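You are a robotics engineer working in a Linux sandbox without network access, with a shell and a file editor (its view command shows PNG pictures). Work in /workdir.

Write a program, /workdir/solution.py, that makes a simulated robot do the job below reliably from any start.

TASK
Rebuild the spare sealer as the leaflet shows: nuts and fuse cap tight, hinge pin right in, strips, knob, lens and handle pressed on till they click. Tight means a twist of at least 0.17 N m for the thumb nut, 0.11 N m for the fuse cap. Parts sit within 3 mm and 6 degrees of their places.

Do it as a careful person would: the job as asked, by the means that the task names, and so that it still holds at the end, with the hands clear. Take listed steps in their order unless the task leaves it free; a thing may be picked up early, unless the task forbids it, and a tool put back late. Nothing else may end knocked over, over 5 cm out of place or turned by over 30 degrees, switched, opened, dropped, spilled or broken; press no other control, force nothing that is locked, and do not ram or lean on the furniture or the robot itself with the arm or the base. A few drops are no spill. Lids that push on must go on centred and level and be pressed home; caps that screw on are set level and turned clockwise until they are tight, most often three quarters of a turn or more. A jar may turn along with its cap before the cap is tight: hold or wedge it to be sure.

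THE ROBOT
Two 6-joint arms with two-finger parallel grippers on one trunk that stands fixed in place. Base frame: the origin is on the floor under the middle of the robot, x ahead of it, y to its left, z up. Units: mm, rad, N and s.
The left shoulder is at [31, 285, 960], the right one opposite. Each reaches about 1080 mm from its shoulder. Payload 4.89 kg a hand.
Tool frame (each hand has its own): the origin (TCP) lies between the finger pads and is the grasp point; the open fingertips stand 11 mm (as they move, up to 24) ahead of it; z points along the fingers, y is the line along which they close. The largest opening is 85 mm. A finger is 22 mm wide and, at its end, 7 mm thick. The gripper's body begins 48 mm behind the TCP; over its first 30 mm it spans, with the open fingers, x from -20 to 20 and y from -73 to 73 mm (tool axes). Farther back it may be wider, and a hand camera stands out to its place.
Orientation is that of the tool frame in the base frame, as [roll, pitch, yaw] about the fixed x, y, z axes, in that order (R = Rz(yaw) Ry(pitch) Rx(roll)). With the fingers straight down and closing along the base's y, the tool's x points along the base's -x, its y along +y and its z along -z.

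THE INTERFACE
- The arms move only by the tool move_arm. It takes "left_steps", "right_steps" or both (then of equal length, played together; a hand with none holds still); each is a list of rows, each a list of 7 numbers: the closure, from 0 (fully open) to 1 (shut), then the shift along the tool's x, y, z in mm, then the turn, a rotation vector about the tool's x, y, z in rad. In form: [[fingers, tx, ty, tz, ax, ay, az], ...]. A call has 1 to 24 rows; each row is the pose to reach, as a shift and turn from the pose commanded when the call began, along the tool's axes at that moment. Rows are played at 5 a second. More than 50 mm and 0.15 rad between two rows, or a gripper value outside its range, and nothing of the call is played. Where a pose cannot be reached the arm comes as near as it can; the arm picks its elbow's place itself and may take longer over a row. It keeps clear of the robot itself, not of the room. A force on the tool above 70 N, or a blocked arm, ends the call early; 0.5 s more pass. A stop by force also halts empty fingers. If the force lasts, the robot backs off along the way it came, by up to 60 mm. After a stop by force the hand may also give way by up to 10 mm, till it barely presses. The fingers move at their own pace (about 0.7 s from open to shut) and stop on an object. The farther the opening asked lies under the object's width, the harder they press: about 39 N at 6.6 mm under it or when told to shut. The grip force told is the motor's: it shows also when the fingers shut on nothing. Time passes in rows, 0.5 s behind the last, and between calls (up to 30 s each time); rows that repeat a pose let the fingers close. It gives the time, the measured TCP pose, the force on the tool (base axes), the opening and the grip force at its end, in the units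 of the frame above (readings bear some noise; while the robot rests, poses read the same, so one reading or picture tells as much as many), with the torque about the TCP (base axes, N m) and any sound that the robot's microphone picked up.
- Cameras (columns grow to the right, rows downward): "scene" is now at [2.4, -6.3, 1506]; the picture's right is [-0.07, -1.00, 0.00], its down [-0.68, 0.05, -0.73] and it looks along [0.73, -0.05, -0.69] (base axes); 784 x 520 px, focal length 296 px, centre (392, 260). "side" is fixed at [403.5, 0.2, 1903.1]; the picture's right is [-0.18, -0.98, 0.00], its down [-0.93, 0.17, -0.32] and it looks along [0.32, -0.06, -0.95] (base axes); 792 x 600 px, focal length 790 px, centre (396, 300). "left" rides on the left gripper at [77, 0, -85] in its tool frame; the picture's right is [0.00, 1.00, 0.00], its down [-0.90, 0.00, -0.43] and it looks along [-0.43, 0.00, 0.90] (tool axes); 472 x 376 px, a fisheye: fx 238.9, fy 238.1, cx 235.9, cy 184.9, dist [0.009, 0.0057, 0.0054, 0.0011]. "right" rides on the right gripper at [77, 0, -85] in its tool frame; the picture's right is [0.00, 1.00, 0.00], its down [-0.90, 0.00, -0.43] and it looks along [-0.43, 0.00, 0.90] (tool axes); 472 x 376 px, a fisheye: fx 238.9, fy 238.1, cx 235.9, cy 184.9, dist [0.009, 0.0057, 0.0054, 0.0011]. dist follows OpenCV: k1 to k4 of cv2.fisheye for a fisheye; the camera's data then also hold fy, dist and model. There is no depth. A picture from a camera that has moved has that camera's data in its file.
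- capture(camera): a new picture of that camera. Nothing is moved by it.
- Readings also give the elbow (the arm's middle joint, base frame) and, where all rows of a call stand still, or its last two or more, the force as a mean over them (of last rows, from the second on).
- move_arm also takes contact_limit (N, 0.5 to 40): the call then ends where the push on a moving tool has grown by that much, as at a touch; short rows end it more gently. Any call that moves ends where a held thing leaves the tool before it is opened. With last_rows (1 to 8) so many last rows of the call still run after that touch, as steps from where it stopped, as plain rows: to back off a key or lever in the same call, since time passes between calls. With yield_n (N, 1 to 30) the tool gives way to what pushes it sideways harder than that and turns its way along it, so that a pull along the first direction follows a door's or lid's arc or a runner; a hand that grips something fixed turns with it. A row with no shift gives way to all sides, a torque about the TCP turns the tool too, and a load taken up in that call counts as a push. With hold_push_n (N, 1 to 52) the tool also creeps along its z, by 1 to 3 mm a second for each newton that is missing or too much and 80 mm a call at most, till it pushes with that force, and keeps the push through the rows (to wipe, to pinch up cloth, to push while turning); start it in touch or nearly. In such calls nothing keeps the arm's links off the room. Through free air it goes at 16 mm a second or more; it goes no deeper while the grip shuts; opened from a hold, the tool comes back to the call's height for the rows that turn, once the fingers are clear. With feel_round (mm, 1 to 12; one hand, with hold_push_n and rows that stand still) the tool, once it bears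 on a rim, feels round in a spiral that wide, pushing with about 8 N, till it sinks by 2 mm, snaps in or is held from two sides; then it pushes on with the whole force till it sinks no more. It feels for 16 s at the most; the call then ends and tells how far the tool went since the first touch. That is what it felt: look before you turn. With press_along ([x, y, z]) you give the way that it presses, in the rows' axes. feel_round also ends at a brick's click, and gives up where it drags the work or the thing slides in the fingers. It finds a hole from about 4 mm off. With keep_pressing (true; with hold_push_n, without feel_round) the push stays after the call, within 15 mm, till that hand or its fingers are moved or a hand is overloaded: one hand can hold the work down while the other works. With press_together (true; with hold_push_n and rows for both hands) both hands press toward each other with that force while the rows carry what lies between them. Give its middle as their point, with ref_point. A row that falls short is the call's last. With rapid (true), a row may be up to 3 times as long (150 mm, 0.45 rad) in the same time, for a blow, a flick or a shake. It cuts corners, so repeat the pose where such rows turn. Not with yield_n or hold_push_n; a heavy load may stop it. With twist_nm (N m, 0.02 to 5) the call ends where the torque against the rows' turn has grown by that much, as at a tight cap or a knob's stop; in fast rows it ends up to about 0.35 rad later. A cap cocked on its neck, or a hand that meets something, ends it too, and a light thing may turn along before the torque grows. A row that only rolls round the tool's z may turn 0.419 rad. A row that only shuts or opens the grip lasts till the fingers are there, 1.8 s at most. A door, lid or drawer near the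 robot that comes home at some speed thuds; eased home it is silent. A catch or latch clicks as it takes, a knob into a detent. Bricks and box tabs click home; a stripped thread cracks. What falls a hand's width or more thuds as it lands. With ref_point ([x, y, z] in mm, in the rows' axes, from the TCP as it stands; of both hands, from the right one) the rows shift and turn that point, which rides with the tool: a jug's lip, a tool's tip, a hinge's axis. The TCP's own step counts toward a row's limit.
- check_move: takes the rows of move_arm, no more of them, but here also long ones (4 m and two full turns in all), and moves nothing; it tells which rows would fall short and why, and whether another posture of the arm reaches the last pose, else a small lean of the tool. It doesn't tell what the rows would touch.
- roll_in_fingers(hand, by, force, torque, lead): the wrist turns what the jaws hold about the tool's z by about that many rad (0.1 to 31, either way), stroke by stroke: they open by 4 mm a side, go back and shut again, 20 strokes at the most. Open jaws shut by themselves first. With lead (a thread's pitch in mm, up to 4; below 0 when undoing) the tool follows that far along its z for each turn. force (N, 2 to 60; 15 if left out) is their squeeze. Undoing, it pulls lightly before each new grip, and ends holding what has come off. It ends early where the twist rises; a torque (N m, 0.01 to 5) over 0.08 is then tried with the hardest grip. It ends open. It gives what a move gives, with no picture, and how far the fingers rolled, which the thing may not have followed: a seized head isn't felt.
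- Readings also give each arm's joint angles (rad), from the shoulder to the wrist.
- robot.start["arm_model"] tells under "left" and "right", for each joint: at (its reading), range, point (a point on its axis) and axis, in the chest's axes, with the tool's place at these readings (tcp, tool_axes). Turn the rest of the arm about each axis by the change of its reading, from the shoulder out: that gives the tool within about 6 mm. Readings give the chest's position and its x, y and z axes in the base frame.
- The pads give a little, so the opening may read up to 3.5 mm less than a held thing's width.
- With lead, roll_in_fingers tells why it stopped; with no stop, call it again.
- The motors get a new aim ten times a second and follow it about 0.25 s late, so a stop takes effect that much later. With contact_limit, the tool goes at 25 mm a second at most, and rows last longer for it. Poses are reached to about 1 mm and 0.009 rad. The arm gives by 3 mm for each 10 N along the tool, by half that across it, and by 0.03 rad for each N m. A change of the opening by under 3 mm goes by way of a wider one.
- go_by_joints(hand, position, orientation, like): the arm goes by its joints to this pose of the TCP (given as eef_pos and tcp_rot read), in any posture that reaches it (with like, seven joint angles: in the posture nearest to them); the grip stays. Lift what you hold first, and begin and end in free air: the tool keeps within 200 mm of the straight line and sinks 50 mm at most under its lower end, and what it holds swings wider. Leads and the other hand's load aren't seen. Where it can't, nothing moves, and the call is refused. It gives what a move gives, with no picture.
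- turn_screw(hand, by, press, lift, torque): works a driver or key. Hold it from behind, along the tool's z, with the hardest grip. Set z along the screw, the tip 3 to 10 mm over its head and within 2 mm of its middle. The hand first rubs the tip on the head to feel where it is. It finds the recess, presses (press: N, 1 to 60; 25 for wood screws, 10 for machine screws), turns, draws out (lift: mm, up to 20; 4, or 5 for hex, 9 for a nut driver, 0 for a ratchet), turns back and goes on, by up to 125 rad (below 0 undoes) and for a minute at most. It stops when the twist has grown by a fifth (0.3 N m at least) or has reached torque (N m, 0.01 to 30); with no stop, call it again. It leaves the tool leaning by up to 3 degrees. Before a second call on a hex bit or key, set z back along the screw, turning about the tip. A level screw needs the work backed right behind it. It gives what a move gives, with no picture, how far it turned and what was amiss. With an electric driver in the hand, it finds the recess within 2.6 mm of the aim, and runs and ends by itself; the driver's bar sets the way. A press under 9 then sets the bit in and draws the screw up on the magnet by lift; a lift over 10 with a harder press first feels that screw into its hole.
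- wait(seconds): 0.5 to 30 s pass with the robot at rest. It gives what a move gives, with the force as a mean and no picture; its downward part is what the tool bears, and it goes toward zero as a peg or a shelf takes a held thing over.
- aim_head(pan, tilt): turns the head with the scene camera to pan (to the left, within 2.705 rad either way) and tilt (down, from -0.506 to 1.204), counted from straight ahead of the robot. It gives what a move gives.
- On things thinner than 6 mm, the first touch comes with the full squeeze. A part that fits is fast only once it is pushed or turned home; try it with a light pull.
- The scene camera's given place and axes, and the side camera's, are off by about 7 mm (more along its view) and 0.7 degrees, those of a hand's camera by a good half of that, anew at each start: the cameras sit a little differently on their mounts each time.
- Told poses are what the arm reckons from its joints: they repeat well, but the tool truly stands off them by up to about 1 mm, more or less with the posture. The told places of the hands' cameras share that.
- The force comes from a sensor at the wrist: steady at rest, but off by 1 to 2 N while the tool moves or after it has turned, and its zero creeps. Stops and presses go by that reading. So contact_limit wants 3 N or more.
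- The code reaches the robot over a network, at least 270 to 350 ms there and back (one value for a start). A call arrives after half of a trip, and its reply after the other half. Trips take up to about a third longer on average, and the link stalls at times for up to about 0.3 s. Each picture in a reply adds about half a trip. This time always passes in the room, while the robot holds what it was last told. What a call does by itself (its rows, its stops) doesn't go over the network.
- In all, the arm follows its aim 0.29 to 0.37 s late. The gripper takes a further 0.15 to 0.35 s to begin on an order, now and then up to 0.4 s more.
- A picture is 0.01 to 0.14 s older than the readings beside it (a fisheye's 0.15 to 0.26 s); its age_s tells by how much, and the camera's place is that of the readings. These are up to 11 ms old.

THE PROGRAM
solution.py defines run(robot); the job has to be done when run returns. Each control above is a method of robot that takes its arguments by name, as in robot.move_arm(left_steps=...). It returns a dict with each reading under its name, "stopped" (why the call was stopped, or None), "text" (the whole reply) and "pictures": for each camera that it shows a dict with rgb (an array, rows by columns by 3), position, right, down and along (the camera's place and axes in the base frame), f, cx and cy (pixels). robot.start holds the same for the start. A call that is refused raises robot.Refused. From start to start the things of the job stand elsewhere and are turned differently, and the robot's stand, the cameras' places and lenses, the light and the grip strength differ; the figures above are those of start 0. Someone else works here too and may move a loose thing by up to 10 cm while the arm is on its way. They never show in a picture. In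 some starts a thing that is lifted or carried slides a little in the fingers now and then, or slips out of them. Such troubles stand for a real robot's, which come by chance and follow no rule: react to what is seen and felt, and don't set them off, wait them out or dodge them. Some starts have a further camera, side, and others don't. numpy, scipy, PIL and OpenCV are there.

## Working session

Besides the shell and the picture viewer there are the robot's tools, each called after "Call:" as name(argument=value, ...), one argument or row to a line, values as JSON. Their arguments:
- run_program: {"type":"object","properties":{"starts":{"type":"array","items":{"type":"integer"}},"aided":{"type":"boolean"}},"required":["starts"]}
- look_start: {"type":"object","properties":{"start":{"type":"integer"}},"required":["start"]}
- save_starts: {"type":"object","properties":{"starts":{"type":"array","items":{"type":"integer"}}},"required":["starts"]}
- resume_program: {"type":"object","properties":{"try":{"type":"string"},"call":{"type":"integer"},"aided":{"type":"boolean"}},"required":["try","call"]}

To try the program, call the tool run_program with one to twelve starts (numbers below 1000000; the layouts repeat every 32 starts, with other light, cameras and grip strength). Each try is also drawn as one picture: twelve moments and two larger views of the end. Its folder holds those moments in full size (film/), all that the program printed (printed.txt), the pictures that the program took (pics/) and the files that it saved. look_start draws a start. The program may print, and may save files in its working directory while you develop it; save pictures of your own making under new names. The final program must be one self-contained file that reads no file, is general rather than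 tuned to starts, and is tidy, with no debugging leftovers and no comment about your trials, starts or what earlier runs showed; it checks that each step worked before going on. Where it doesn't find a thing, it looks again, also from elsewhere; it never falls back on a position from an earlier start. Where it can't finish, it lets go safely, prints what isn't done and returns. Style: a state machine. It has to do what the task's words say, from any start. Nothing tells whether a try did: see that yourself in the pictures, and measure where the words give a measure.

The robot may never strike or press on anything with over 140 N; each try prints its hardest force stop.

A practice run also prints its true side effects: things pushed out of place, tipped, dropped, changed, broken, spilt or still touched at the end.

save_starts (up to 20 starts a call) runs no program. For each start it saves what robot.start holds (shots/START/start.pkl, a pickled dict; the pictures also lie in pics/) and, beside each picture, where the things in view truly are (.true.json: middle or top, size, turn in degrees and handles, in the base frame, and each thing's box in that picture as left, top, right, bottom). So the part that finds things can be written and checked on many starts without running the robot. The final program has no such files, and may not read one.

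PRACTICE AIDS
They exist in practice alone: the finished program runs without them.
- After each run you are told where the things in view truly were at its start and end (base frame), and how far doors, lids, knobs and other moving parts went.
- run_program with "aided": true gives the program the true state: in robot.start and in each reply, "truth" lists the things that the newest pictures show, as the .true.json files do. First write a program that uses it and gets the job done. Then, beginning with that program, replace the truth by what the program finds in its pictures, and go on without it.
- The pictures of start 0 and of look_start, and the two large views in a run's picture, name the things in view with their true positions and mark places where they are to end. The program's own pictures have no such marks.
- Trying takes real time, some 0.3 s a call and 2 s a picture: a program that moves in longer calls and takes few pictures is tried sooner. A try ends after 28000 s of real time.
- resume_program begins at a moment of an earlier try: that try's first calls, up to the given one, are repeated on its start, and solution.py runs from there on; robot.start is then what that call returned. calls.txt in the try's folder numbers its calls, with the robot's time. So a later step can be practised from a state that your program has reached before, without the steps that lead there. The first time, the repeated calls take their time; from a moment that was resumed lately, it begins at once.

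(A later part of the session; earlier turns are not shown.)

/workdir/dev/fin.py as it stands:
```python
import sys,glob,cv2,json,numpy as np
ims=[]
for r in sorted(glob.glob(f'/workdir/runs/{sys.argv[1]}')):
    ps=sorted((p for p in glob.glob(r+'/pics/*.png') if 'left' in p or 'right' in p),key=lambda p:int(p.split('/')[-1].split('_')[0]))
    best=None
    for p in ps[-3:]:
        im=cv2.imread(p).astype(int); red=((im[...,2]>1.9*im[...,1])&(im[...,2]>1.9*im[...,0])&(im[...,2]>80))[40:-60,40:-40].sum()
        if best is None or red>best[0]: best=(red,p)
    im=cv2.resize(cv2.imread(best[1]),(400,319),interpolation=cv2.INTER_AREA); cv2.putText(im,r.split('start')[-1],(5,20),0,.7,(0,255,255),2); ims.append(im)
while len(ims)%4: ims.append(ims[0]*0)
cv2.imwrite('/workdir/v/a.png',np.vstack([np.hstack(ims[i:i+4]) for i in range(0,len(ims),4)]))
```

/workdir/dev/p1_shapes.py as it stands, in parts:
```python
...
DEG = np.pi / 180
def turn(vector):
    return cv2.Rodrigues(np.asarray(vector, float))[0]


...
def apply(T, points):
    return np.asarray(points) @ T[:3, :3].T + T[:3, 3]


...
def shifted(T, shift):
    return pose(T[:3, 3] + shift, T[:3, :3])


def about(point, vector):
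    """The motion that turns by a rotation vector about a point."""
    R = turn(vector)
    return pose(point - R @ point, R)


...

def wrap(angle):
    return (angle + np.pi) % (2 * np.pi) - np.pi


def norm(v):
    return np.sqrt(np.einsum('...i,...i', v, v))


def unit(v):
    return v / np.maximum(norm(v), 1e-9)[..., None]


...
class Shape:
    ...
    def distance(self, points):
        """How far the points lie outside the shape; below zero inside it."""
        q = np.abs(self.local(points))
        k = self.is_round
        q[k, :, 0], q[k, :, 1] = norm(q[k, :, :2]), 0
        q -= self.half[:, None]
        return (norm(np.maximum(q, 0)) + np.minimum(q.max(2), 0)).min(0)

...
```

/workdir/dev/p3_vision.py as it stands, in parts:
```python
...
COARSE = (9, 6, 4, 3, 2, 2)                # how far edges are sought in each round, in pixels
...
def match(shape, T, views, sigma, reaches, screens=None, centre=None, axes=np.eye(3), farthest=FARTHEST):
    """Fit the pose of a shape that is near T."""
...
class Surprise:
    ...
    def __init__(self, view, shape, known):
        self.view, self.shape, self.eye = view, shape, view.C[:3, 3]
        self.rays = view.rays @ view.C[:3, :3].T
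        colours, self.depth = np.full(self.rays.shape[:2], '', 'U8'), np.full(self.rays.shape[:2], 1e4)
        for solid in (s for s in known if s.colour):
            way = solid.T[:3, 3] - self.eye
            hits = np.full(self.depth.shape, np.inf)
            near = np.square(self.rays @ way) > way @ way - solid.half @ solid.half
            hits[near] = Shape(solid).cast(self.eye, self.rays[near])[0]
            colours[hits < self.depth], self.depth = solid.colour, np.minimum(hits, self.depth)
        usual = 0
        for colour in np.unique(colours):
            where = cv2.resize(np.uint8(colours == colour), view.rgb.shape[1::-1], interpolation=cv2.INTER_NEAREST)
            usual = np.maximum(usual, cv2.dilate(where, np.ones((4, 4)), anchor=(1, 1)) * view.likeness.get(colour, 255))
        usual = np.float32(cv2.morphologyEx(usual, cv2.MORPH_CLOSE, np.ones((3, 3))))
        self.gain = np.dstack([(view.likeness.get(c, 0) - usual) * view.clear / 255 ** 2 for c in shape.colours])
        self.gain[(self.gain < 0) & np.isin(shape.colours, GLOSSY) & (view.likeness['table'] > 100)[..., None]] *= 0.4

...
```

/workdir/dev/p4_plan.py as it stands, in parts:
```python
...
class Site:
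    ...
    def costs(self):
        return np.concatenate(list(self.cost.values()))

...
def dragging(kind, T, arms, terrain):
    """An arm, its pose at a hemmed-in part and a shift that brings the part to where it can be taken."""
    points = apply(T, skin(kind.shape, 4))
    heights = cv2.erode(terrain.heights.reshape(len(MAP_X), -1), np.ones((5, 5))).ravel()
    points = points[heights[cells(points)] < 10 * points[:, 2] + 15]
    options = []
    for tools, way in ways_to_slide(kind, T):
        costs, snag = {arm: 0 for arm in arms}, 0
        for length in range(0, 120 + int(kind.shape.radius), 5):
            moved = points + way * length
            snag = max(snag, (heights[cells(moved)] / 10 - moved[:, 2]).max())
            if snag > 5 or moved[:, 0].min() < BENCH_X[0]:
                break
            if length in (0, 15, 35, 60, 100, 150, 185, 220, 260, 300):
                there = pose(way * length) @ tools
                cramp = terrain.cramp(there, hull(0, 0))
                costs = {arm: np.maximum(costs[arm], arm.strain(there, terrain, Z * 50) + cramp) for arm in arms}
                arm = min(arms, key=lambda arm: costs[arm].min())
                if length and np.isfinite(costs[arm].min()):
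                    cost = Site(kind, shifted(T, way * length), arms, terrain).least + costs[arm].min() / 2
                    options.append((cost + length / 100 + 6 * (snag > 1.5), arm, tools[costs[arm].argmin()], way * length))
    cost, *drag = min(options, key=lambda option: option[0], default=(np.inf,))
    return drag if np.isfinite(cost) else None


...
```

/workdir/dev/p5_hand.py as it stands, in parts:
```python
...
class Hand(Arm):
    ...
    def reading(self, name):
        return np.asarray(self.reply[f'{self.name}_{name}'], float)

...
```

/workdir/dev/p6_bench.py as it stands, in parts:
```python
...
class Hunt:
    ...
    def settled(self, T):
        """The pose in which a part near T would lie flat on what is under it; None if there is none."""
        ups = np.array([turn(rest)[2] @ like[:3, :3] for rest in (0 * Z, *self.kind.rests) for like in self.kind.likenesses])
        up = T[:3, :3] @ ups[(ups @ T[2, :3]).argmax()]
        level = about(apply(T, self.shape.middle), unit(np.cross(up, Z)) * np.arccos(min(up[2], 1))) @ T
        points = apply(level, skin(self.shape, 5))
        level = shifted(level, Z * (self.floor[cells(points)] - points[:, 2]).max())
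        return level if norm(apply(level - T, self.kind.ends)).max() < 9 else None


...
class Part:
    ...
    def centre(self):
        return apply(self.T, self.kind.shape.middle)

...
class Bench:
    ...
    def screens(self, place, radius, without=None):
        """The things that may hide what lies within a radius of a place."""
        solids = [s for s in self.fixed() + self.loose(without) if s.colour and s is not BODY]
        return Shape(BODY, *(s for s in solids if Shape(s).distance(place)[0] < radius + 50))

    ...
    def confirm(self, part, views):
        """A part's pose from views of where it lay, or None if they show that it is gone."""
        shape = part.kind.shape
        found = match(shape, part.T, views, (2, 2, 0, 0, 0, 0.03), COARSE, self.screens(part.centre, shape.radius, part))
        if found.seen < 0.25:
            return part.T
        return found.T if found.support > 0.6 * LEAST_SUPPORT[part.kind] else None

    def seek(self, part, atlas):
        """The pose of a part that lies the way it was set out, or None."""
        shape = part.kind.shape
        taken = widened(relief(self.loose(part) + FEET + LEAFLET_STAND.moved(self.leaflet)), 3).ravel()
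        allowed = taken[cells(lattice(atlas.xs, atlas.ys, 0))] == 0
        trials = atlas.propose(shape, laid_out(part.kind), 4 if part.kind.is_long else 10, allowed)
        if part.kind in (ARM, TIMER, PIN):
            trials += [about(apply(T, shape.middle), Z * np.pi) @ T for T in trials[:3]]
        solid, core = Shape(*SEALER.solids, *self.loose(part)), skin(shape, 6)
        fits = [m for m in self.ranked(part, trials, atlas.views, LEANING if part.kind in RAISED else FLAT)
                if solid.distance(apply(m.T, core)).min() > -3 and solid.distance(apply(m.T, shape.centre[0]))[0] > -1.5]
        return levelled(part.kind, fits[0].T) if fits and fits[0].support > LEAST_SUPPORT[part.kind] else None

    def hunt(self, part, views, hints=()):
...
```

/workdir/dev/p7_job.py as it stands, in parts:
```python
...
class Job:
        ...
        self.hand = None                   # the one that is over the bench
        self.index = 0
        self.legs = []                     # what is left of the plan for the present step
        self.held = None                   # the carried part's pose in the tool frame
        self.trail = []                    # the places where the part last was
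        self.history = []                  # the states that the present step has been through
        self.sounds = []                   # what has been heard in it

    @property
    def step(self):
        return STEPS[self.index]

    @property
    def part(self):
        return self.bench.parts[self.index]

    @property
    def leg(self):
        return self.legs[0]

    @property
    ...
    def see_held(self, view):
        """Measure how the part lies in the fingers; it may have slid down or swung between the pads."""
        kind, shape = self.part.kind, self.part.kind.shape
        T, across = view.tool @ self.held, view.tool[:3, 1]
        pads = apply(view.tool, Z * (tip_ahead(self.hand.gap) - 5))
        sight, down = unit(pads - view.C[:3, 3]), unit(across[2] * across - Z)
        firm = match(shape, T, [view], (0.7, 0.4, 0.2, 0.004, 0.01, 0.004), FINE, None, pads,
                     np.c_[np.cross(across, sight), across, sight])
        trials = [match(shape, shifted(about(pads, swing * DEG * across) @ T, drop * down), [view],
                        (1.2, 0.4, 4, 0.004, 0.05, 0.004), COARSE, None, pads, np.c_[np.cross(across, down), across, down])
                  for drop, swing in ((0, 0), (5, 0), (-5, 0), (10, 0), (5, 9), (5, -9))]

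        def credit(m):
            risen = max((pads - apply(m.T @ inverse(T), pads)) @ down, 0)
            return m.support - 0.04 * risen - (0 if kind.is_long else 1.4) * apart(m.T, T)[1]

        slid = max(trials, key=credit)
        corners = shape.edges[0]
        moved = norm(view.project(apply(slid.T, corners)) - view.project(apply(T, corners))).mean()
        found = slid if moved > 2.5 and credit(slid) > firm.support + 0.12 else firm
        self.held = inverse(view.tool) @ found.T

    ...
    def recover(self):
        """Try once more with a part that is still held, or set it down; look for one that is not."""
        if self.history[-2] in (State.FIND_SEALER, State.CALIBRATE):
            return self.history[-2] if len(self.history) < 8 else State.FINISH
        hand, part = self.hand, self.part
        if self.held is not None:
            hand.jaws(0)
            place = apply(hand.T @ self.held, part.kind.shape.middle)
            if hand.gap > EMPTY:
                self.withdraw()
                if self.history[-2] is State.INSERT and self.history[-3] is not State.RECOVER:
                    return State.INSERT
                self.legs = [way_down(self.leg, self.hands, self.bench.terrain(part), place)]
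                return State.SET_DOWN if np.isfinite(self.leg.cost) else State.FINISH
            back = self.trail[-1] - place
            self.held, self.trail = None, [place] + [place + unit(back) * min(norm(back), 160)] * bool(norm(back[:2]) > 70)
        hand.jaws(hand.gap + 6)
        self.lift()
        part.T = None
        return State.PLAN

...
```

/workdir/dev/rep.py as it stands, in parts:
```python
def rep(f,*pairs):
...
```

```bash
cd /workdir/dev && mkdir -p bak6 && cp p?_*.py bak6/ && python3 - <<'EOF'
from rep import rep
rep('p1_shapes.py', '''def wrap(angle):
    return (angle + np.pi) % (2 * np.pi) - np.pi


''', '')
rep('p5_hand.py', '''    @property
    def force(self):
        return self.reading('force') @ self.bench[:3, :3]

''', '')
rep('p3_vision.py',
'''            usual = np.maximum(usual, cv2.dilate(where, np.ones((4, 4)), anchor=(1, 1)) * view.likeness.get(colour, 255))
''',
'''            where = cv2.dilate(where, np.ones((4, 4)), anchor=(1, 1))
            usual = np.maximum(usual, where * view.likeness.get(colour, 255))
''')
rep('p4_plan.py',
'''                    options.append((cost + length / 100 + 6 * (snag > 1.5), arm, tools[costs[arm].argmin()], way * length))
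''',
'''                    cost += length / 100 + 6 * (snag > 1.5)
                    options.append((cost, arm, tools[costs[arm].argmin()], way * length))
''')
rep('p6_bench.py',
'''        ups = np.array([turn(rest)[2] @ like[:3, :3] for rest in (0 * Z, *self.kind.rests) for like in self.kind.likenesses])
''',
'''        ups = np.array([turn(rest)[2] @ like[:3, :3]
                        for rest in (0 * Z, *self.kind.rests) for like in self.kind.likenesses])
''',
'''        found = match(shape, part.T, views, (2, 2, 0, 0, 0, 0.03), COARSE, self.screens(part.centre, shape.radius, part))
''',
'''        screens = self.screens(part.centre, shape.radius, part)
        found = match(shape, part.T, views, (2, 2, 0, 0, 0, 0.03), COARSE, screens)
''',
'''                if solid.distance(apply(m.T, core)).min() > -3 and solid.distance(apply(m.T, shape.centre[0]))[0] > -1.5]
''',
'''                if solid.distance(apply(m.T, core)).min() > -3
                and solid.distance(apply(m.T, shape.centre[0]))[0] > -1.5]
''')
rep('p7_job.py',
'''        trials = [match(shape, shifted(about(pads, swing * DEG * across) @ T, drop * down), [view],
                        (1.2, 0.4, 4, 0.004, 0.05, 0.004), COARSE, None, pads, np.c_[np.cross(across, down), across, down])
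''',
'''        axes = np.c_[np.cross(across, down), across, down]
        trials = [match(shape, shifted(about(pads, swing * DEG * across) @ T, drop * down), [view],
                        (1.2, 0.4, 4, 0.004, 0.05, 0.004), COARSE, None, pads, axes)
''',
'''            back = self.trail[-1] - place
            self.held, self.trail = None, [place] + [place + unit(back) * min(norm(back), 160)] * bool(norm(back[:2]) > 70)
''',
'''            back = self.trail[-1] - place
            self.held, self.trail = None, [place]
            if norm(back[:2]) > 70:
                self.trail.append(place + unit(back) * min(norm(back), 160))
''')
EOF
cd /workdir && python3 dev/build.py && python3 -c "import solution" && awk 'length>120' solution.py; python3 -m pyflakes solution.py 2>&1 | head; python3 - <<'EOF'
import ast,re
s=open('/workdir/solution.py').read()
t=ast.parse(s)
names=set()
for n in ast.walk(t):
    if isinstance(n,(ast.FunctionDef,ast.ClassDef)): names.add(n.name)
for n in t.body:
    if isinstance(n,ast.Assign):
        for tg in n.targets:
            for m in ast.walk(tg):
                if isinstance(m,ast.Name): names.add(m.id)
print([n for n in names if len(re.findall(r'\b'+n+r'\b',s))<2])
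print(re.findall(r'truth|open\(|pickle|imwrite|\.save\(',s))
EOF
```

```text
2416 lines
python3.13: No module named pyflakes
['set_down', 'hand_over', 'check', 'find_sealer', 'pick', 'insert', 'finish', 'recover', 'screw']
[]
```

Call:
run_program(
  starts=[144,145,146,147,148,149,150,151,152,153,154,155],
  aided=false,
)

```text
start 144: the program ran to its end; ended at 1630 s after 736 calls; force stops 0; side effects: none; picture: runs/021_start144/film.png
truly, at the start (base frame, mm): ceramic bush middle [978.0, -340.0, 747.0], turned 30.0 degrees; ceramic bush middle [857.0, -434.0, 747.0], turned -52.0 degrees; insulating bar middle [773.0, -292.0, 747.0], turned -81.0 degrees; heating element middle [700.0, -105.0, 761.0], turned -94.0 degrees; glass cloth cover middle [850.0, 165.0, 749.0], turned -3.0 degrees; timer module middle [687.0, 132.0, 757.0], turned -155.0 degrees; cartridge fuse middle [738.0, -333.0, 759.0], turned 176.0 degrees; rubber buffer middle [986.0, -405.0, 761.0], turned -6.0 degrees; spare sealer arm middle [650.0, -111.0, 776.0], turned -90.0 degrees; hinge pin middle [709.0, -484.0, 746.0], turned -57.0 degrees; thumb nut middle [875.0, -374.0, 746.0], turned -55.0 degrees; thumb nut middle [772.0, -446.0, 746.0], turned -99.0 degrees; clamp strip middle [858.0, 234.0, 753.0], turned -4.0 degrees; clamp strip middle [840.0, 299.0, 753.0], turned 3.0 degrees; timer knob middle [848.0, -555.0, 749.0], turned -118.0 degrees; fuse cap middle [891.0, -500.0, 754.0], turned -13.0 degrees
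truly, at the end (base frame, mm): ceramic bush middle [893.0, 25.0, 797.0], turned 101.0 degrees; ceramic bush middle [893.0, -215.0, 797.0], turned 49.0 degrees; insulating bar middle [892.0, -96.0, 797.0], turned -90.0 degrees; heating element middle [893.0, -96.0, 807.0], turned -90.0 degrees; glass cloth cover middle [893.0, -94.0, 799.0], turned 90.0 degrees; timer module middle [826.0, -10.0, 807.0], turned -90.0 degrees; cartridge fuse middle [825.0, -110.0, 809.0], turned -175.0 degrees; rubber buffer middle [893.0, 67.0, 811.0], turned 55.0 degrees; spare sealer arm middle [894.0, -101.0, 834.0], turned -90.0 degrees; hinge pin middle [889.0, -270.0, 829.0], turned -90.0 degrees; thumb nut middle [893.0, -215.0, 816.0], turned -2.0 degrees; thumb nut middle [893.0, 25.0, 816.0], turned -82.0 degrees; clamp strip middle [914.0, -95.0, 805.0], turned 90.0 degrees; clamp strip middle [872.0, -95.0, 805.0], turned -90.0 degrees; timer knob middle [829.0, -10.0, 825.0], turned 1.0 degrees; fuse cap middle [825.0, -110.0, 818.0], turned -28.0 degrees
heating element: it is not in its place
timer knob: the right hand was held up: stopped in row 13 (right hand): the held thing left the tool; the commanded pose is now the measured one
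timer knob: the right hand was held up: stopped in row 15 (right hand): the held thing left the tool; the commanded pose is now the measured one
timer knob: the fingers met something on the way down
The sealer is rebuilt.

start 145: the program ran to its end; ended at 1328 s after 594 calls; force stops 0; side effects: none; picture: runs/021_start145/film.png
truly, at the start (base frame, mm): ceramic bush middle [1008.0, -305.0, 747.0], turned 2.0 degrees; ceramic bush middle [909.0, -395.0, 747.0], turned 50.0 degrees; insulating bar middle [740.0, -10.0, 765.0], turned -90.0 degrees; heating element middle [701.0, 26.0, 761.0], turned -91.0 degrees; glass cloth cover middle [962.0, 264.0, 749.0], turned 3.0 degrees; timer module middle [960.0, 428.0, 757.0], turned -6.0 degrees; cartridge fuse middle [613.0, -224.0, 759.0], turned -7.0 degrees; rubber buffer middle [922.0, -300.0, 761.0], turned 153.0 degrees; spare sealer arm middle [650.0, -12.0, 776.0], turned -90.0 degrees; hinge pin middle [625.0, -278.0, 746.0], turned 11.0 degrees; thumb nut middle [820.0, -265.0, 746.0], turned 107.0 degrees; thumb nut middle [715.0, -336.0, 746.0], turned -126.0 degrees; clamp strip middle [920.0, 355.0, 753.0], turned -18.0 degrees; clamp strip middle [770.0, 330.0, 753.0], turned 64.0 degrees; timer knob middle [817.0, -447.0, 749.0], turned 15.0 degrees; fuse cap middle [806.0, -365.0, 754.0], turned 84.0 degrees
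truly, at the end (base frame, mm): ceramic bush middle [893.0, 124.0, 797.0], turned 63.0 degrees; ceramic bush middle [893.0, -116.0, 797.0], turned 155.0 degrees; insulating bar middle [894.0, 5.0, 797.0], turned -90.0 degrees; heating element middle [893.0, 5.0, 807.0], turned -90.0 degrees; glass cloth cover middle [893.0, 4.0, 799.0], turned -90.0 degrees; timer module middle [826.0, 90.0, 807.0], turned -90.0 degrees; cartridge fuse middle [825.0, -10.0, 809.0], turned 13.0 degrees; rubber buffer middle [894.0, 166.0, 811.0], turned -169.0 degrees; spare sealer arm middle [893.0, -1.0, 834.0], turned -90.0 degrees; hinge pin middle [888.0, -170.0, 829.0], turned -90.0 degrees; thumb nut middle [893.0, -115.0, 816.0], turned 148.0 degrees; thumb nut middle [893.0, 125.0, 816.0], turned -111.0 degrees; clamp strip middle [872.0, 5.0, 805.0], turned -90.0 degrees; clamp strip middle [914.0, 5.0, 805.0], turned -90.0 degrees; timer knob middle [828.0, 90.0, 825.0], turned 85.0 degrees; fuse cap middle [825.0, -10.0, 818.0], turned 57.0 degrees
timer module: the left hand was held up: stopped in row 14 (left hand): the held thing left the tool; the commanded pose is now the measured one
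The sealer is rebuilt.

start 146: the program ran to its end; ended at 1436 s after 680 calls; force stops 0; side effects: none; picture: runs/021_start146/film.png
truly, at the start (base frame, mm): ceramic bush middle [787.0, -316.0, 747.0], turned -123.0 degrees; ceramic bush middle [938.0, -461.0, 747.0], turned -70.0 degrees; insulating bar middle [740.0, -110.0, 765.0], turned -90.0 degrees; heating element middle [702.0, -110.0, 761.0], turned -90.0 degrees; glass cloth cover middle [741.0, 147.0, 749.0], turned 178.0 degrees; timer module middle [662.0, 224.0, 757.0], turned -92.0 degrees; cartridge fuse middle [679.0, -317.0, 759.0], turned 114.0 degrees; rubber buffer middle [845.0, -418.0, 761.0], turned 155.0 degrees; spare sealer arm middle [650.0, -111.0, 776.0], turned -90.0 degrees; hinge pin middle [647.0, -488.0, 746.0], turned -172.0 degrees; thumb nut middle [742.0, -343.0, 746.0], turned 140.0 degrees; thumb nut middle [801.0, -368.0, 746.0], turned 154.0 degrees; clamp strip middle [825.0, 239.0, 753.0], turned -2.0 degrees; clamp strip middle [942.0, 298.0, 753.0], turned 3.0 degrees; timer knob middle [798.0, -491.0, 749.0], turned 111.0 degrees; fuse cap middle [876.0, -577.0, 754.0], turned 101.0 degrees
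truly, at the end (base frame, mm): ceramic bush middle [892.0, -215.0, 797.0], turned -82.0 degrees; ceramic bush middle [893.0, 24.0, 797.0], turned 16.0 degrees; insulating bar middle [894.0, -95.0, 797.0], turned -90.0 degrees; heating element middle [893.0, -95.0, 807.0], turned -90.0 degrees; glass cloth cover middle [894.0, -95.0, 799.0], turned -90.0 degrees; timer module middle [826.0, -9.0, 807.0], turned -90.0 degrees; cartridge fuse middle [826.0, -110.0, 809.0], turned 135.0 degrees; rubber buffer middle [894.0, 67.0, 811.0], turned -145.0 degrees; spare sealer arm middle [894.0, -101.0, 834.0], turned -90.0 degrees; hinge pin middle [889.0, -270.0, 829.0], turned -90.0 degrees; thumb nut middle [893.0, 25.0, 816.0], turned 136.0 degrees; thumb nut middle [893.0, -215.0, 816.0], turned -171.0 degrees; clamp strip middle [914.0, -95.0, 805.0], turned 90.0 degrees; clamp strip middle [872.0, -95.0, 805.0], turned -90.0 degrees; timer knob middle [829.0, -9.0, 825.0], turned 151.0 degrees; fuse cap middle [825.0, -110.0, 818.0], turned 84.0 degrees
clamp strip: it is no longer where it was
The sealer is rebuilt.

start 147: the program ran to its end; ended at 90 s after 43 calls; force stops 0; side effects: none; picture: runs/021_start147/film.png
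truly, at the start (base frame, mm): ceramic bush middle [944.0, -284.0, 747.0], turned -81.0 degrees; ceramic bush middle [830.0, -379.0, 747.0], turned 124.0 degrees; insulating bar middle [780.0, 104.0, 748.0], turned -95.0 degrees; heating element middle [699.0, -62.0, 761.0], turned -87.0 degrees; glass cloth cover middle [979.0, 200.0, 749.0], turned 9.0 degrees; timer module middle [662.0, 381.0, 757.0], turned -104.0 degrees; cartridge fuse middle [623.0, -403.0, 759.0], turned -138.0 degrees; rubber buffer middle [764.0, -215.0, 761.0], turned -27.0 degrees; spare sealer arm middle [650.0, -61.0, 776.0], turned -90.0 degrees; hinge pin middle [679.0, -390.0, 757.0], turned -90.0 degrees; thumb nut middle [731.0, -323.0, 746.0], turned 85.0 degrees; thumb nut middle [781.0, -357.0, 746.0], turned 119.0 degrees; clamp strip middle [833.0, 298.0, 753.0], turned -15.0 degrees; clamp strip middle [834.0, 406.0, 753.0], turned 166.0 degrees; timer knob middle [845.0, -489.0, 749.0], turned -152.0 degrees; fuse cap middle [787.0, -486.0, 754.0], turned 93.0 degrees
truly, at the end (base frame, mm): ceramic bush middle [944.0, -284.0, 747.0], turned -81.0 degrees; ceramic bush middle [830.0, -379.0, 747.0], turned 124.0 degrees; insulating bar middle [780.0, 104.0, 748.0], turned -95.0 degrees; heating element middle [699.0, -62.0, 761.0], turned -87.0 degrees; glass cloth cover middle [979.0, 200.0, 749.0], turned 9.0 degrees; timer module middle [662.0, 381.0, 757.0], turned -104.0 degrees; cartridge fuse middle [623.0, -403.0, 759.0], turned -138.0 degrees; rubber buffer middle [764.0, -215.0, 761.0], turned -27.0 degrees; spare sealer arm middle [650.0, -61.0, 776.0], turned -90.0 degrees; hinge pin middle [679.0, -390.0, 757.0], turned -90.0 degrees; thumb nut middle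 [731.0, -323.0, 746.0], turned 85.0 degrees; thumb nut middle [781.0, -357.0, 746.0], turned 119.0 degrees; clamp strip middle [833.0, 298.0, 753.0], turned -15.0 degrees; clamp strip middle [834.0, 406.0, 753.0], turned 166.0 degrees; timer knob middle [845.0, -489.0, 749.0], turned -152.0 degrees; fuse cap middle [787.0, -486.0, 754.0], turned 93.0 degrees
insulating bar: the left camera does not show the sealer
insulating bar: the left camera does not show the sealer
insulating bar: the left camera does not show the sealer
insulating bar: the left camera does not show the sealer
Not fitted: insulating bar, ceramic bush, ceramic bush, heating element, thumb nut, thumb nut, glass cloth cover, clamp strip, clamp strip, rubber buffer, cartridge fuse, timer module, lamp lens, fuse cap, timer knob, spare sealer arm, hinge pin, handle

start 148: the program ran to its end; ended at 1284 s after 569 calls; force stops 0; side effects: none; picture: runs/021_start148/film.png
truly, at the start (base frame, mm): ceramic bush middle [673.0, -450.0, 747.0], turned -43.0 degrees; ceramic bush middle [772.0, -381.0, 747.0], turned 93.0 degrees; insulating bar middle [773.0, 76.0, 747.0], turned 87.0 degrees; heating element middle [711.0, -62.0, 761.0], turned -90.0 degrees; glass cloth cover middle [840.0, 207.0, 749.0], turned 0.0 degrees; timer module middle [718.0, 347.0, 757.0], turned 18.0 degrees; cartridge fuse middle [768.0, -268.0, 759.0], turned 86.0 degrees; rubber buffer middle [1003.0, -303.0, 761.0], turned 170.0 degrees; spare sealer arm middle [650.0, -62.0, 776.0], turned -90.0 degrees; hinge pin middle [623.0, -382.0, 746.0], turned -7.0 degrees; thumb nut middle [803.0, -325.0, 746.0], turned 82.0 degrees; thumb nut middle [816.0, -414.0, 746.0], turned 164.0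 degrees; clamp strip middle [830.0, 274.0, 753.0], turned 0.0 degrees; clamp strip middle [850.0, 393.0, 753.0], turned 92.0 degrees; timer knob middle [728.0, -491.0, 749.0], turned -139.0 degrees; fuse cap middle [953.0, -399.0, 754.0], turned -63.0 degrees
truly, at the end (base frame, mm): ceramic bush middle [893.0, -166.0, 797.0], turned 67.0 degrees; ceramic bush middle [893.0, 74.0, 797.0], turned 164.0 degrees; insulating bar middle [892.0, -45.0, 797.0], turned -90.0 degrees; heating element middle [893.0, -46.0, 807.0], turned -90.0 degrees; glass cloth cover middle [893.0, -46.0, 799.0], turned -90.0 degrees; timer module middle [826.0, 39.0, 807.0], turned -90.0 degrees; cartridge fuse middle [825.0, -61.0, 809.0], turned 105.0 degrees; rubber buffer middle [894.0, 116.0, 811.0], turned -140.0 degrees; spare sealer arm middle [893.0, -51.0, 834.0], turned -90.0 degrees; hinge pin middle [888.0, -221.0, 829.0], turned -90.0 degrees; thumb nut middle [893.0, 75.0, 816.0], turned 88.0 degrees; thumb nut middle [893.0, -165.0, 816.0], turned -152.0 degrees; clamp strip middle [872.0, -45.0, 805.0], turned -90.0 degrees; clamp strip middle [914.0, -45.0, 805.0], turned 90.0 degrees; timer knob middle [829.0, 39.0, 825.0], turned -99.0 degrees; fuse cap middle [825.0, -60.0, 818.0], turned -88.0 degrees
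The sealer is rebuilt.

start 149: the program ran to its end; ended at 1352 s after 578 calls; force stops 0; side effects: none; picture: runs/021_start149/film.png
truly, at the start (base frame, mm): ceramic bush middle [625.0, -293.0, 747.0], turned 89.0 degrees; ceramic bush middle [790.0, -216.0, 747.0], turned -180.0 degrees; insulating bar middle [948.0, -22.0, 747.0], turned 88.0 degrees; heating element middle [707.0, 7.0, 761.0], turned -89.0 degrees; glass cloth cover middle [794.0, 254.0, 749.0], turned -8.0 degrees; timer module middle [642.0, 232.0, 757.0], turned 37.0 degrees; cartridge fuse middle [742.0, -299.0, 759.0], turned -177.0 degrees; rubber buffer middle [891.0, -325.0, 761.0], turned 0.0 degrees; spare sealer arm middle [650.0, -12.0, 776.0], turned -90.0 degrees; hinge pin middle [679.0, -340.0, 757.0], turned -90.0 degrees; thumb nut middle [741.0, -242.0, 746.0], turned 156.0 degrees; thumb nut middle [838.0, -275.0, 746.0], turned -101.0 degrees; clamp strip middle [901.0, 333.0, 753.0], turned 7.0 degrees; clamp strip middle [898.0, 422.0, 753.0], turned 142.0 degrees; timer knob middle [634.0, -387.0, 749.0], turned 17.0 degrees; fuse cap middle [845.0, -348.0, 754.0], turned 84.0 degrees
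truly, at the end (base frame, mm): ceramic bush middle [893.0, -115.0, 797.0], turned 180.0 degrees; ceramic bush middle [893.0, 125.0, 797.0], turned -151.0 degrees; insulating bar middle [893.0, 5.0, 797.0], turned 90.0 degrees; heating element middle [893.0, 5.0, 807.0], turned -90.0 degrees; glass cloth cover middle [892.0, 4.0, 799.0], turned -90.0 degrees; timer module middle [826.0, 89.0, 807.0], turned -90.0 degrees; cartridge fuse middle [825.0, -11.0, 809.0], turned -157.0 degrees; rubber buffer middle [893.0, 166.0, 811.0], turned 40.0 degrees; spare sealer arm middle [894.0, -2.0, 834.0], turned -90.0 degrees; hinge pin middle [888.0, -170.0, 829.0], turned -90.0 degrees; thumb nut middle [893.0, -115.0, 816.0], turned -164.0 degrees; thumb nut middle [893.0, 125.0, 816.0], turned -105.0 degrees; clamp strip middle [914.0, 5.0, 805.0], turned -90.0 degrees; clamp strip middle [872.0, 5.0, 805.0], turned 90.0 degrees; timer knob middle [829.0, 89.0, 825.0], turned 87.0 degrees; fuse cap middle [825.0, -10.0, 818.0], turned 52.0 degrees
The sealer is rebuilt.

start 150: the program ran to its end; ended at 1248 s after 568 calls; force stops 0; side effects: none; picture: runs/021_start150/film.png
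truly, at the start (base frame, mm): ceramic bush middle [811.0, -276.0, 747.0], turned -52.0 degrees; ceramic bush middle [742.0, -86.0, 747.0], turned -25.0 degrees; insulating bar middle [740.0, 190.0, 765.0], turned -90.0 degrees; heating element middle [702.0, 209.0, 761.0], turned -88.0 degrees; glass cloth cover middle [839.0, 458.0, 749.0], turned 2.0 degrees; timer module middle [767.0, 381.0, 757.0], turned -76.0 degrees; cartridge fuse middle [675.0, -66.0, 759.0], turned -90.0 degrees; rubber buffer middle [702.0, -268.0, 761.0], turned -107.0 degrees; spare sealer arm middle [650.0, 188.0, 776.0], turned -90.0 degrees; hinge pin middle [671.0, -112.0, 749.0], turned -75.0 degrees; thumb nut middle [888.0, -99.0, 746.0], turned 63.0 degrees; thumb nut middle [832.0, -72.0, 746.0], turned 75.0 degrees; clamp strip middle [841.0, 525.0, 753.0], turned 3.0 degrees; clamp strip middle [947.0, 608.0, 753.0], turned 155.0 degrees; timer knob middle [777.0, -180.0, 749.0], turned -60.0 degrees; fuse cap middle [817.0, -127.0, 754.0], turned -48.0 degrees
truly, at the end (base frame, mm): ceramic bush middle [893.0, 84.0, 797.0], turned -82.0 degrees; ceramic bush middle [893.0, 324.0, 797.0], turned 96.0 degrees; insulating bar middle [894.0, 204.0, 797.0], turned -90.0 degrees; heating element middle [893.0, 205.0, 807.0], turned -90.0 degrees; glass cloth cover middle [893.0, 204.0, 799.0], turned -90.0 degrees; timer module middle [826.0, 289.0, 807.0], turned -90.0 degrees; cartridge fuse middle [826.0, 189.0, 809.0], turned -71.0 degrees; rubber buffer middle [893.0, 366.0, 811.0], turned -16.0 degrees; spare sealer arm middle [893.0, 199.0, 834.0], turned -90.0 degrees; hinge pin middle [889.0, 30.0, 829.0], turned -90.0 degrees; thumb nut middle [893.0, 85.0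, 816.0], turned 14.0 degrees; thumb nut middle [893.0, 325.0, 816.0], turned 67.0 degrees; clamp strip middle [914.0, 205.0, 805.0], turned -90.0 degrees; clamp strip middle [872.0, 205.0, 805.0], turned 90.0 degrees; timer knob middle [828.0, 289.0, 825.0], turned 41.0 degrees; fuse cap middle [825.0, 190.0, 818.0], turned -98.0 degrees
clamp strip: it is no longer where it was
The sealer is rebuilt.

start 151: the program ran to its end; ended at 1763 s after 746 calls; force stops 0; side effects: none; picture: runs/021_start151/film.png
truly, at the start (base frame, mm): ceramic bush middle [737.0, -308.0, 747.0], turned -179.0 degrees; ceramic bush middle [739.0, -347.0, 747.0], turned -112.0 degrees; insulating bar middle [764.0, -137.0, 747.0], turned 93.0 degrees; heating element middle [714.0, 23.0, 761.0], turned -94.0 degrees; glass cloth cover middle [899.0, 235.0, 749.0], turned -11.0 degrees; timer module middle [697.0, 459.0, 757.0], turned 21.0 degrees; cartridge fuse middle [752.0, -273.0, 759.0], turned -42.0 degrees; rubber buffer middle [974.0, -89.0, 761.0], turned -66.0 degrees; spare sealer arm middle [650.0, -12.0, 776.0], turned -90.0 degrees; hinge pin middle [841.0, -359.0, 746.0], turned -66.0 degrees; thumb nut middle [892.0, -279.0, 746.0], turned -103.0 degrees; thumb nut middle [979.0, -336.0, 746.0], turned 90.0 degrees; clamp strip middle [945.0, 313.0, 753.0], turned -3.0 degrees; clamp strip middle [1009.0, 436.0, 753.0], turned -26.0 degrees; timer knob middle [912.0, -447.0, 749.0], turned 54.0 degrees; fuse cap middle [918.0, -343.0, 754.0], turned 25.0 degrees
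truly, at the end (base frame, mm): ceramic bush middle [894.0, 125.0, 797.0], turned -71.0 degrees; ceramic bush middle [893.0, -115.0, 797.0], turned -13.0 degrees; insulating bar middle [893.0, 5.0, 797.0], turned 90.0 degrees; heating element middle [893.0, 4.0, 807.0], turned -90.0 degrees; glass cloth cover middle [893.0, 5.0, 799.0], turned -89.0 degrees; timer module middle [826.0, 90.0, 807.0], turned -90.0 degrees; cartridge fuse middle [824.0, -10.0, 809.0], turned -23.0 degrees; rubber buffer middle [894.0, 165.0, 811.0], turned -25.0 degrees; spare sealer arm middle [894.0, -1.0, 834.0], turned -90.0 degrees; hinge pin middle [888.0, -170.0, 829.0], turned -90.0 degrees; thumb nut middle [893.0, -115.0, 816.0], turned -63.0 degrees; thumb nut middle [893.0, 125.0, 816.0], turned 97.0 degrees; clamp strip middle [914.0, 5.0, 805.0], turned -90.0 degrees; clamp strip middle [872.0, 5.0, 805.0], turned -90.0 degrees; timer knob middle [828.0, 90.0, 825.0], turned -80.0 degrees; fuse cap middle [825.0, -10.0, 818.0], turned -10.0 degrees
insulating bar: it is not in its place
ceramic bush: it is no longer where it was
heating element: it is not in its place
timer knob: it could not be pressed home
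timer knob: the left hand was held up: stopped in row 24 (left hand): the held thing left the tool; the commanded pose is now the measured one
handle: it is not in its place
handle: it is not in its place
handle: it is not in its place
The sealer is rebuilt.

start 152: the program ran to its end; ended at 1318 s after 612 calls; force stops 0; side effects: none; picture: runs/021_start152/film.png
truly, at the start (base frame, mm): ceramic bush middle [714.0, -285.0, 747.0], turned 86.0 degrees; ceramic bush middle [953.0, -286.0, 747.0], turned 27.0 degrees; insulating bar middle [770.0, -45.0, 747.0], turned -91.0 degrees; heating element middle [697.0, -12.0, 757.0], turned -83.0 degrees; glass cloth cover middle [859.0, 240.0, 749.0], turned 7.0 degrees; timer module middle [659.0, 287.0, 757.0], turned 100.0 degrees; cartridge fuse middle [753.0, -280.0, 759.0], turned -178.0 degrees; rubber buffer middle [881.0, -341.0, 761.0], turned 123.0 degrees; spare sealer arm middle [819.0, -433.0, 766.0], turned 179.0 degrees; hinge pin middle [632.0, -347.0, 746.0], turned -50.0 degrees; thumb nut middle [812.0, -254.0, 746.0], turned 35.0 degrees; thumb nut middle [760.0, -333.0, 746.0], turned 158.0 degrees; clamp strip middle [870.0, 353.0, 753.0], turned -2.0 degrees; clamp strip middle [742.0, 465.0, 753.0], turned -8.0 degrees; timer knob middle [713.0, -383.0, 749.0], turned 35.0 degrees; fuse cap middle [865.0, -275.0, 754.0], turned -90.0 degrees
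truly, at the end (base frame, mm): ceramic bush middle [893.0, -116.0, 797.0], turned 176.0 degrees; ceramic bush middle [894.0, 125.0, 797.0], turned 83.0 degrees; insulating bar middle [893.0, 4.0, 797.0], turned -90.0 degrees; heating element middle [893.0, 5.0, 807.0], turned 90.0 degrees; glass cloth cover middle [893.0, 5.0, 799.0], turned 90.0 degrees; timer module middle [825.0, 89.0, 807.0], turned -90.0 degrees; cartridge fuse middle [825.0, -10.0, 809.0], turned -159.0 degrees; rubber buffer middle [894.0, 166.0, 811.0], turned 163.0 degrees; spare sealer arm middle [894.0, -1.0, 834.0], turned -90.0 degrees; hinge pin middle [888.0, -170.0, 829.0], turned -90.0 degrees; thumb nut middle [893.0, -115.0, 816.0], turned 34.0 degrees; thumb nut middle [893.0, 125.0, 816.0], turned 171.0 degrees; clamp strip middle [914.0, 5.0, 805.0], turned -90.0 degrees; clamp strip middle [872.0, 5.0, 805.0], turned -90.0 degrees; timer knob middle [828.0, 89.0, 825.0], turned 167.0 degrees; fuse cap middle [825.0, -10.0, 818.0], turned -120.0 degrees
The sealer is rebuilt.

start 153: the program ran to its end; ended at 1437 s after 685 calls; force stops 0; side effects: none; picture: runs/021_start153/film.png
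truly, at the start (base frame, mm): ceramic bush middle [922.0, -436.0, 747.0], turned 149.0 degrees; ceramic bush middle [967.0, -202.0, 747.0], turned -20.0 degrees; insulating bar middle [864.0, 144.0, 748.0], turned 4.0 degrees; heating element middle [702.0, -160.0, 761.0], turned -90.0 degrees; glass cloth cover middle [903.0, 112.0, 749.0], turned -169.0 degrees; timer module middle [724.0, 224.0, 757.0], turned 132.0 degrees; cartridge fuse middle [749.0, -476.0, 759.0], turned -164.0 degrees; rubber buffer middle [964.0, -108.0, 761.0], turned -51.0 degrees; spare sealer arm middle [650.0, -162.0, 776.0], turned -90.0 degrees; hinge pin middle [687.0, -565.0, 746.0], turned -180.0 degrees; thumb nut middle [802.0, -450.0, 746.0], turned -84.0 degrees; thumb nut middle [869.0, -397.0, 746.0], turned 77.0 degrees; clamp strip middle [953.0, 222.0, 753.0], turned 14.0 degrees; clamp strip middle [812.0, 301.0, 753.0], turned -9.0 degrees; timer knob middle [860.0, -632.0, 749.0], turned 135.0 degrees; fuse cap middle [896.0, -552.0, 754.0], turned -53.0 degrees
truly, at the end (base frame, mm): ceramic bush middle [894.0, -25.0, 797.0], turned -122.0 degrees; ceramic bush middle [893.0, -266.0, 797.0], turned -115.0 degrees; insulating bar middle [892.0, -146.0, 797.0], turned 90.0 degrees; heating element middle [893.0, -146.0, 807.0], turned -90.0 degrees; glass cloth cover middle [893.0, -146.0, 799.0], turned -90.0 degrees; timer module middle [825.0, -61.0, 807.0], turned -90.0 degrees; cartridge fuse middle [825.0, -161.0, 809.0], turned -134.0 degrees; rubber buffer middle [894.0, 16.0, 811.0], turned -11.0 degrees; spare sealer arm middle [894.0, -151.0, 834.0], turned -90.0 degrees; hinge pin middle [888.0, -320.0, 829.0], turned -90.0 degrees; thumb nut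 middle [893.0, -265.0, 816.0], turned -24.0 degrees; thumb nut middle [893.0, -25.0, 816.0], turned 38.0 degrees; clamp strip middle [914.0, -145.0, 805.0], turned -90.0 degrees; clamp strip middle [872.0, -145.0, 805.0], turned -90.0 degrees; timer knob middle [827.0, -61.0, 825.0], turned 175.0 degrees; fuse cap middle [825.0, -160.0, 818.0], turned -59.0 degrees
clamp strip: it is no longer where it was
The sealer is rebuilt.

start 154: the program ran to its end; ended at 2020 s after 885 calls; force stops 0; side effects: none; picture: runs/021_start154/film.png
truly, at the start (base frame, mm): ceramic bush middle [609.0, -24.0, 747.0], turned -125.0 degrees; ceramic bush middle [918.0, -222.0, 747.0], turned -157.0 degrees; insulating bar middle [979.0, -76.0, 747.0], turned 97.0 degrees; heating element middle [679.0, -7.0, 749.0], turned -89.0 degrees; glass cloth cover middle [827.0, 259.0, 749.0], turned 174.0 degrees; timer module middle [653.0, 272.0, 757.0], turned 17.0 degrees; cartridge fuse middle [614.0, -220.0, 759.0], turned -60.0 degrees; rubber buffer middle [941.0, -347.0, 761.0], turned 169.0 degrees; spare sealer arm middle [778.0, -69.0, 766.0], turned -88.0 degrees; hinge pin middle [734.0, -312.0, 746.0], turned -80.0 degrees; thumb nut middle [979.0, -251.0, 746.0], turned -41.0 degrees; thumb nut middle [859.0, -370.0, 746.0], turned -34.0 degrees; clamp strip middle [856.0, 323.0, 753.0], turned 0.0 degrees; clamp strip middle [918.0, 428.0, 753.0], turned 152.0 degrees; timer knob middle [694.0, -387.0, 749.0], turned 19.0 degrees; fuse cap middle [903.0, -478.0, 754.0], turned -112.0 degrees
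truly, at the end (base frame, mm): ceramic bush middle [893.0, -115.0, 797.0], turned -27.0 degrees; insulating bar middle [893.0, 4.0, 797.0], turned 90.0 degrees; heating element middle [893.0, 5.0, 807.0], turned -90.0 degrees; glass cloth cover middle [893.0, 4.0, 799.0], turned 90.0 degrees; timer module middle [826.0, 90.0, 807.0], turned -90.0 degrees; cartridge fuse middle [825.0, -10.0, 809.0], turned -40.0 degrees; rubber buffer middle [893.0, 166.0, 811.0], turned -151.0 degrees; spare sealer arm middle [894.0, -2.0, 834.0], turned -90.0 degrees; hinge pin middle [888.0, -170.0, 829.0], turned -90.0 degrees; thumb nut middle [893.0, 125.0, 816.0], turned -128.0 degrees; thumb nut middle [893.0, -115.0, 816.0], turned 20.0 degrees; clamp strip middle [914.0, 5.0, 805.0], turned -90.0 degrees; clamp strip middle [872.0, 5.0, 805.0], turned 90.0 degrees; timer knob middle [828.0, 90.0, 825.0], turned 49.0 degrees; fuse cap middle [825.0, -10.0, 818.0], turned -133.0 degrees; lamp lens middle [825.0, -75.0, 798.0], turned 9.0 degrees
heating element: the fingers did not get it
heating element: the left hand was held up: stopped in row 8 (left hand): the held thing left the tool; the commanded pose is now the measured one
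heating element: it did not come down on the table
heating element: it did not come down on the table
heating element: it slipped out of the fingers
heating element: it is not in its place
thumb nut: the right hand was held up: stopped in row 15 (right hand): the held thing left the tool; the commanded pose is now the measured one
clamp strip: the left hand was held up: stopped in row 16 (left hand): the held thing left the tool; the commanded pose is now the measured one
The sealer is rebuilt.

start 155: the program ran to its end; ended at 1464 s after 629 calls; force stops 0; side effects: none; picture: runs/021_start155/film.png
truly, at the start (base frame, mm): ceramic bush middle [744.0, -257.0, 747.0], turned -94.0 degrees; ceramic bush middle [858.0, -280.0, 747.0], turned -16.0 degrees; insulating bar middle [740.0, -10.0, 765.0], turned -90.0 degrees; heating element middle [702.0, -10.0, 761.0], turned -90.0 degrees; glass cloth cover middle [835.0, 240.0, 749.0], turned 3.0 degrees; timer module middle [697.0, 405.0, 757.0], turned 117.0 degrees; cartridge fuse middle [628.0, -290.0, 759.0], turned 14.0 degrees; rubber buffer middle [948.0, -213.0, 761.0], turned 67.0 degrees; spare sealer arm middle [650.0, -12.0, 776.0], turned -90.0 degrees; hinge pin middle [671.0, -413.0, 746.0], turned -78.0 degrees; thumb nut middle [898.0, -248.0, 746.0], turned -93.0 degrees; thumb nut middle [939.0, -342.0, 746.0], turned 43.0 degrees; clamp strip middle [755.0, 329.0, 753.0], turned 5.0 degrees; clamp strip middle [971.0, 448.0, 753.0], turned 79.0 degrees; timer knob middle [795.0, -408.0, 749.0], turned -11.0 degrees; fuse cap middle [850.0, -513.0, 754.0], turned -2.0 degrees
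truly, at the end (base frame, mm): ceramic bush middle [893.0, 125.0, 797.0], turned -145.0 degrees; ceramic bush middle [893.0, -116.0, 797.0], turned 65.0 degrees; insulating bar middle [892.0, 5.0, 797.0], turned -90.0 degrees; heating element middle [893.0, 5.0, 807.0], turned -90.0 degrees; glass cloth cover middle [893.0, 5.0, 799.0], turned 90.0 degrees; timer module middle [826.0, 89.0, 807.0], turned -90.0 degrees; cartridge fuse middle [826.0, -11.0, 809.0], turned 33.0 degrees; rubber buffer middle [893.0, 166.0, 811.0], turned 33.0 degrees; spare sealer arm middle [894.0, -2.0, 834.0], turned -90.0 degrees; hinge pin middle [888.0, -171.0, 829.0], turned -90.0 degrees; thumb nut middle [893.0, -115.0, 816.0], turned 17.0 degrees; thumb nut middle [893.0, 125.0, 816.0], turned 54.0 degrees; clamp strip middle [914.0, 5.0, 805.0], turned -90.0 degrees; clamp strip middle [872.0, 5.0, 805.0], turned -90.0 degrees; timer knob middle [829.0, 89.0, 825.0], turned 69.0 degrees; fuse cap middle [825.0, -10.0, 818.0], turned -35.0 degrees
heating element: it is not in its place
glass cloth cover: the left hand was held up: stopped in row 9 (left hand): the held thing left the tool; the commanded pose is now the measured one
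timer knob: it is no longer where it was
handle: the left hand was held up: stopped in row 9 (left hand): the held thing left the tool; the commanded pose is now the measured one
The sealer is rebuilt.
```

```bash
cd /workdir && ls runs/021_start147/pics | head -50 && head -30 runs/021_start147/calls.txt | cut -c1-200; python3 dev/fin.py '021*'
```

```text
000_left.json
000_left.png
000_right.json
000_right.png
000_scene.json
000_scene.png
000_side.json
000_side.png
004_left.json
004_left.png
006_left.json
006_left.png
009_left.json
009_left.png
012_left.json
012_left.png
014_left.json
014_left.png
017_left.json
017_left.png
019_left.json
019_left.png
022_left.json
022_left.png
025_left.json
025_left.png
027_left.json
027_left.png
030_left.json
030_left.png
032_left.json
032_left.png
035_left.json
035_left.png
038_left.json
038_left.png
040_left.json
040_left.png
043_left.json
043_left.png
045_left.json
045_left.png
048_left.json
048_left.png
051_left.json
051_left.png
053_left.json
053_left.png
1 4.9 s move_arm
2 8.5 s move_arm
3 8.8 s capture
4 11.4 s move_arm
5 11.8 s capture
6 14.6 s move_arm
7 14.9 s capture
8 19.9 s move_arm
9 20.3 s capture
10 22.9 s move_arm
11 23.2 s capture
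12 28.0 s move_arm
13 28.4 s capture
14 31.1 s move_arm
15 31.5 s capture
16 34.3 s move_arm
17 34.7 s capture
18 39.5 s move_arm
19 39.8 s capture
20 42.4 s move_arm
21 42.8 s capture
22 47.5 s move_arm
23 47.9 s capture
24 50.6 s move_arm
25 51.0 s capture
26 53.8 s move_arm
27 54.1 s capture
28 58.9 s move_arm
29 59.3 s capture
30 61.9 s move_arm
```

View /workdir/runs/021_start147/film.png

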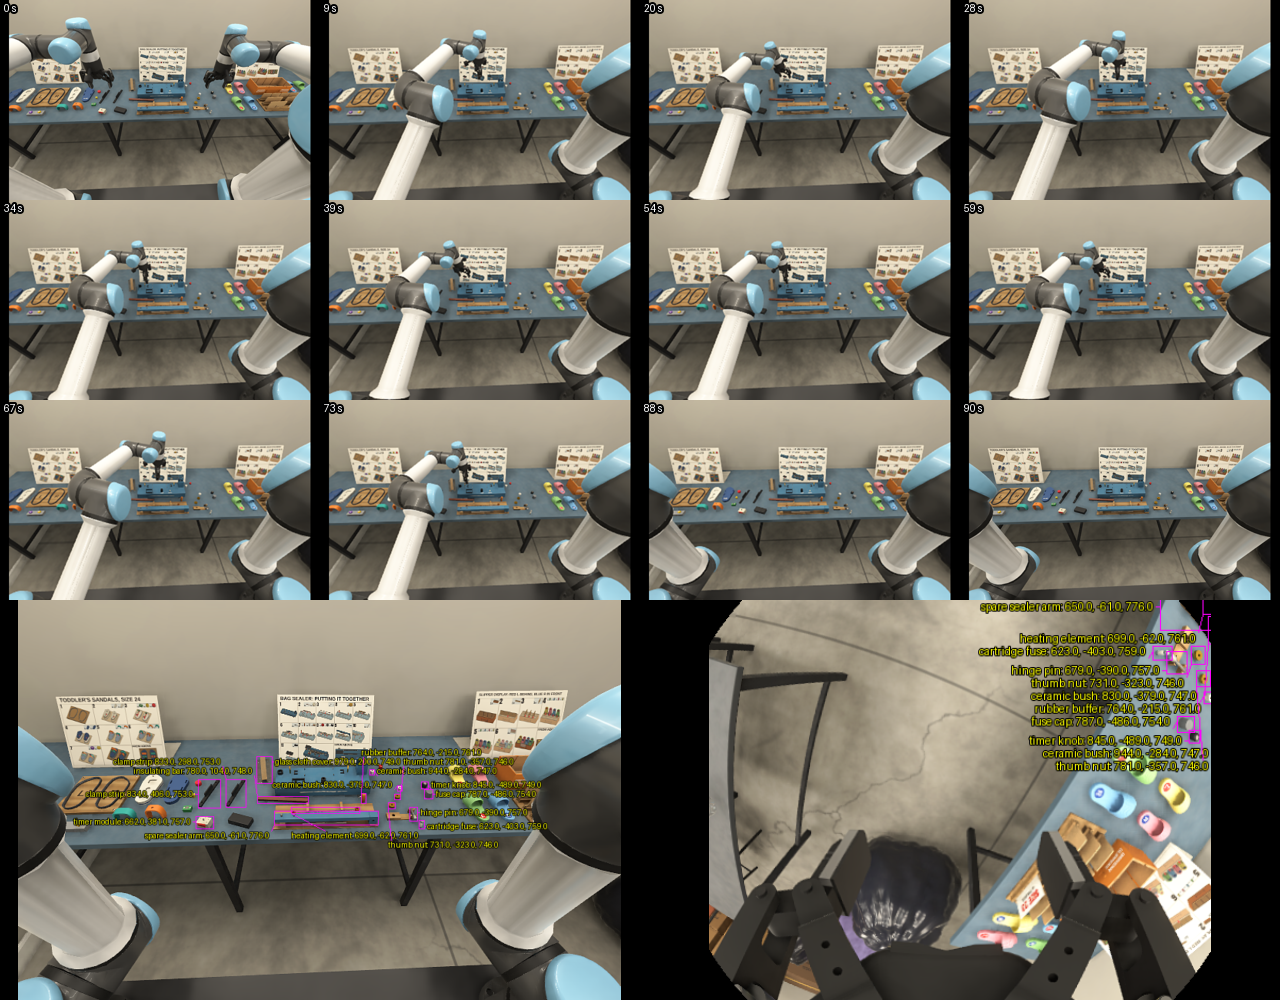

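Call:
save_starts(
  starts=[147],
)

```text
shots/147: start.pkl, pics/000_scene.true.json, pics/000_right.true.json, pics/000_left.true.json, pics/000_side.true.json
```

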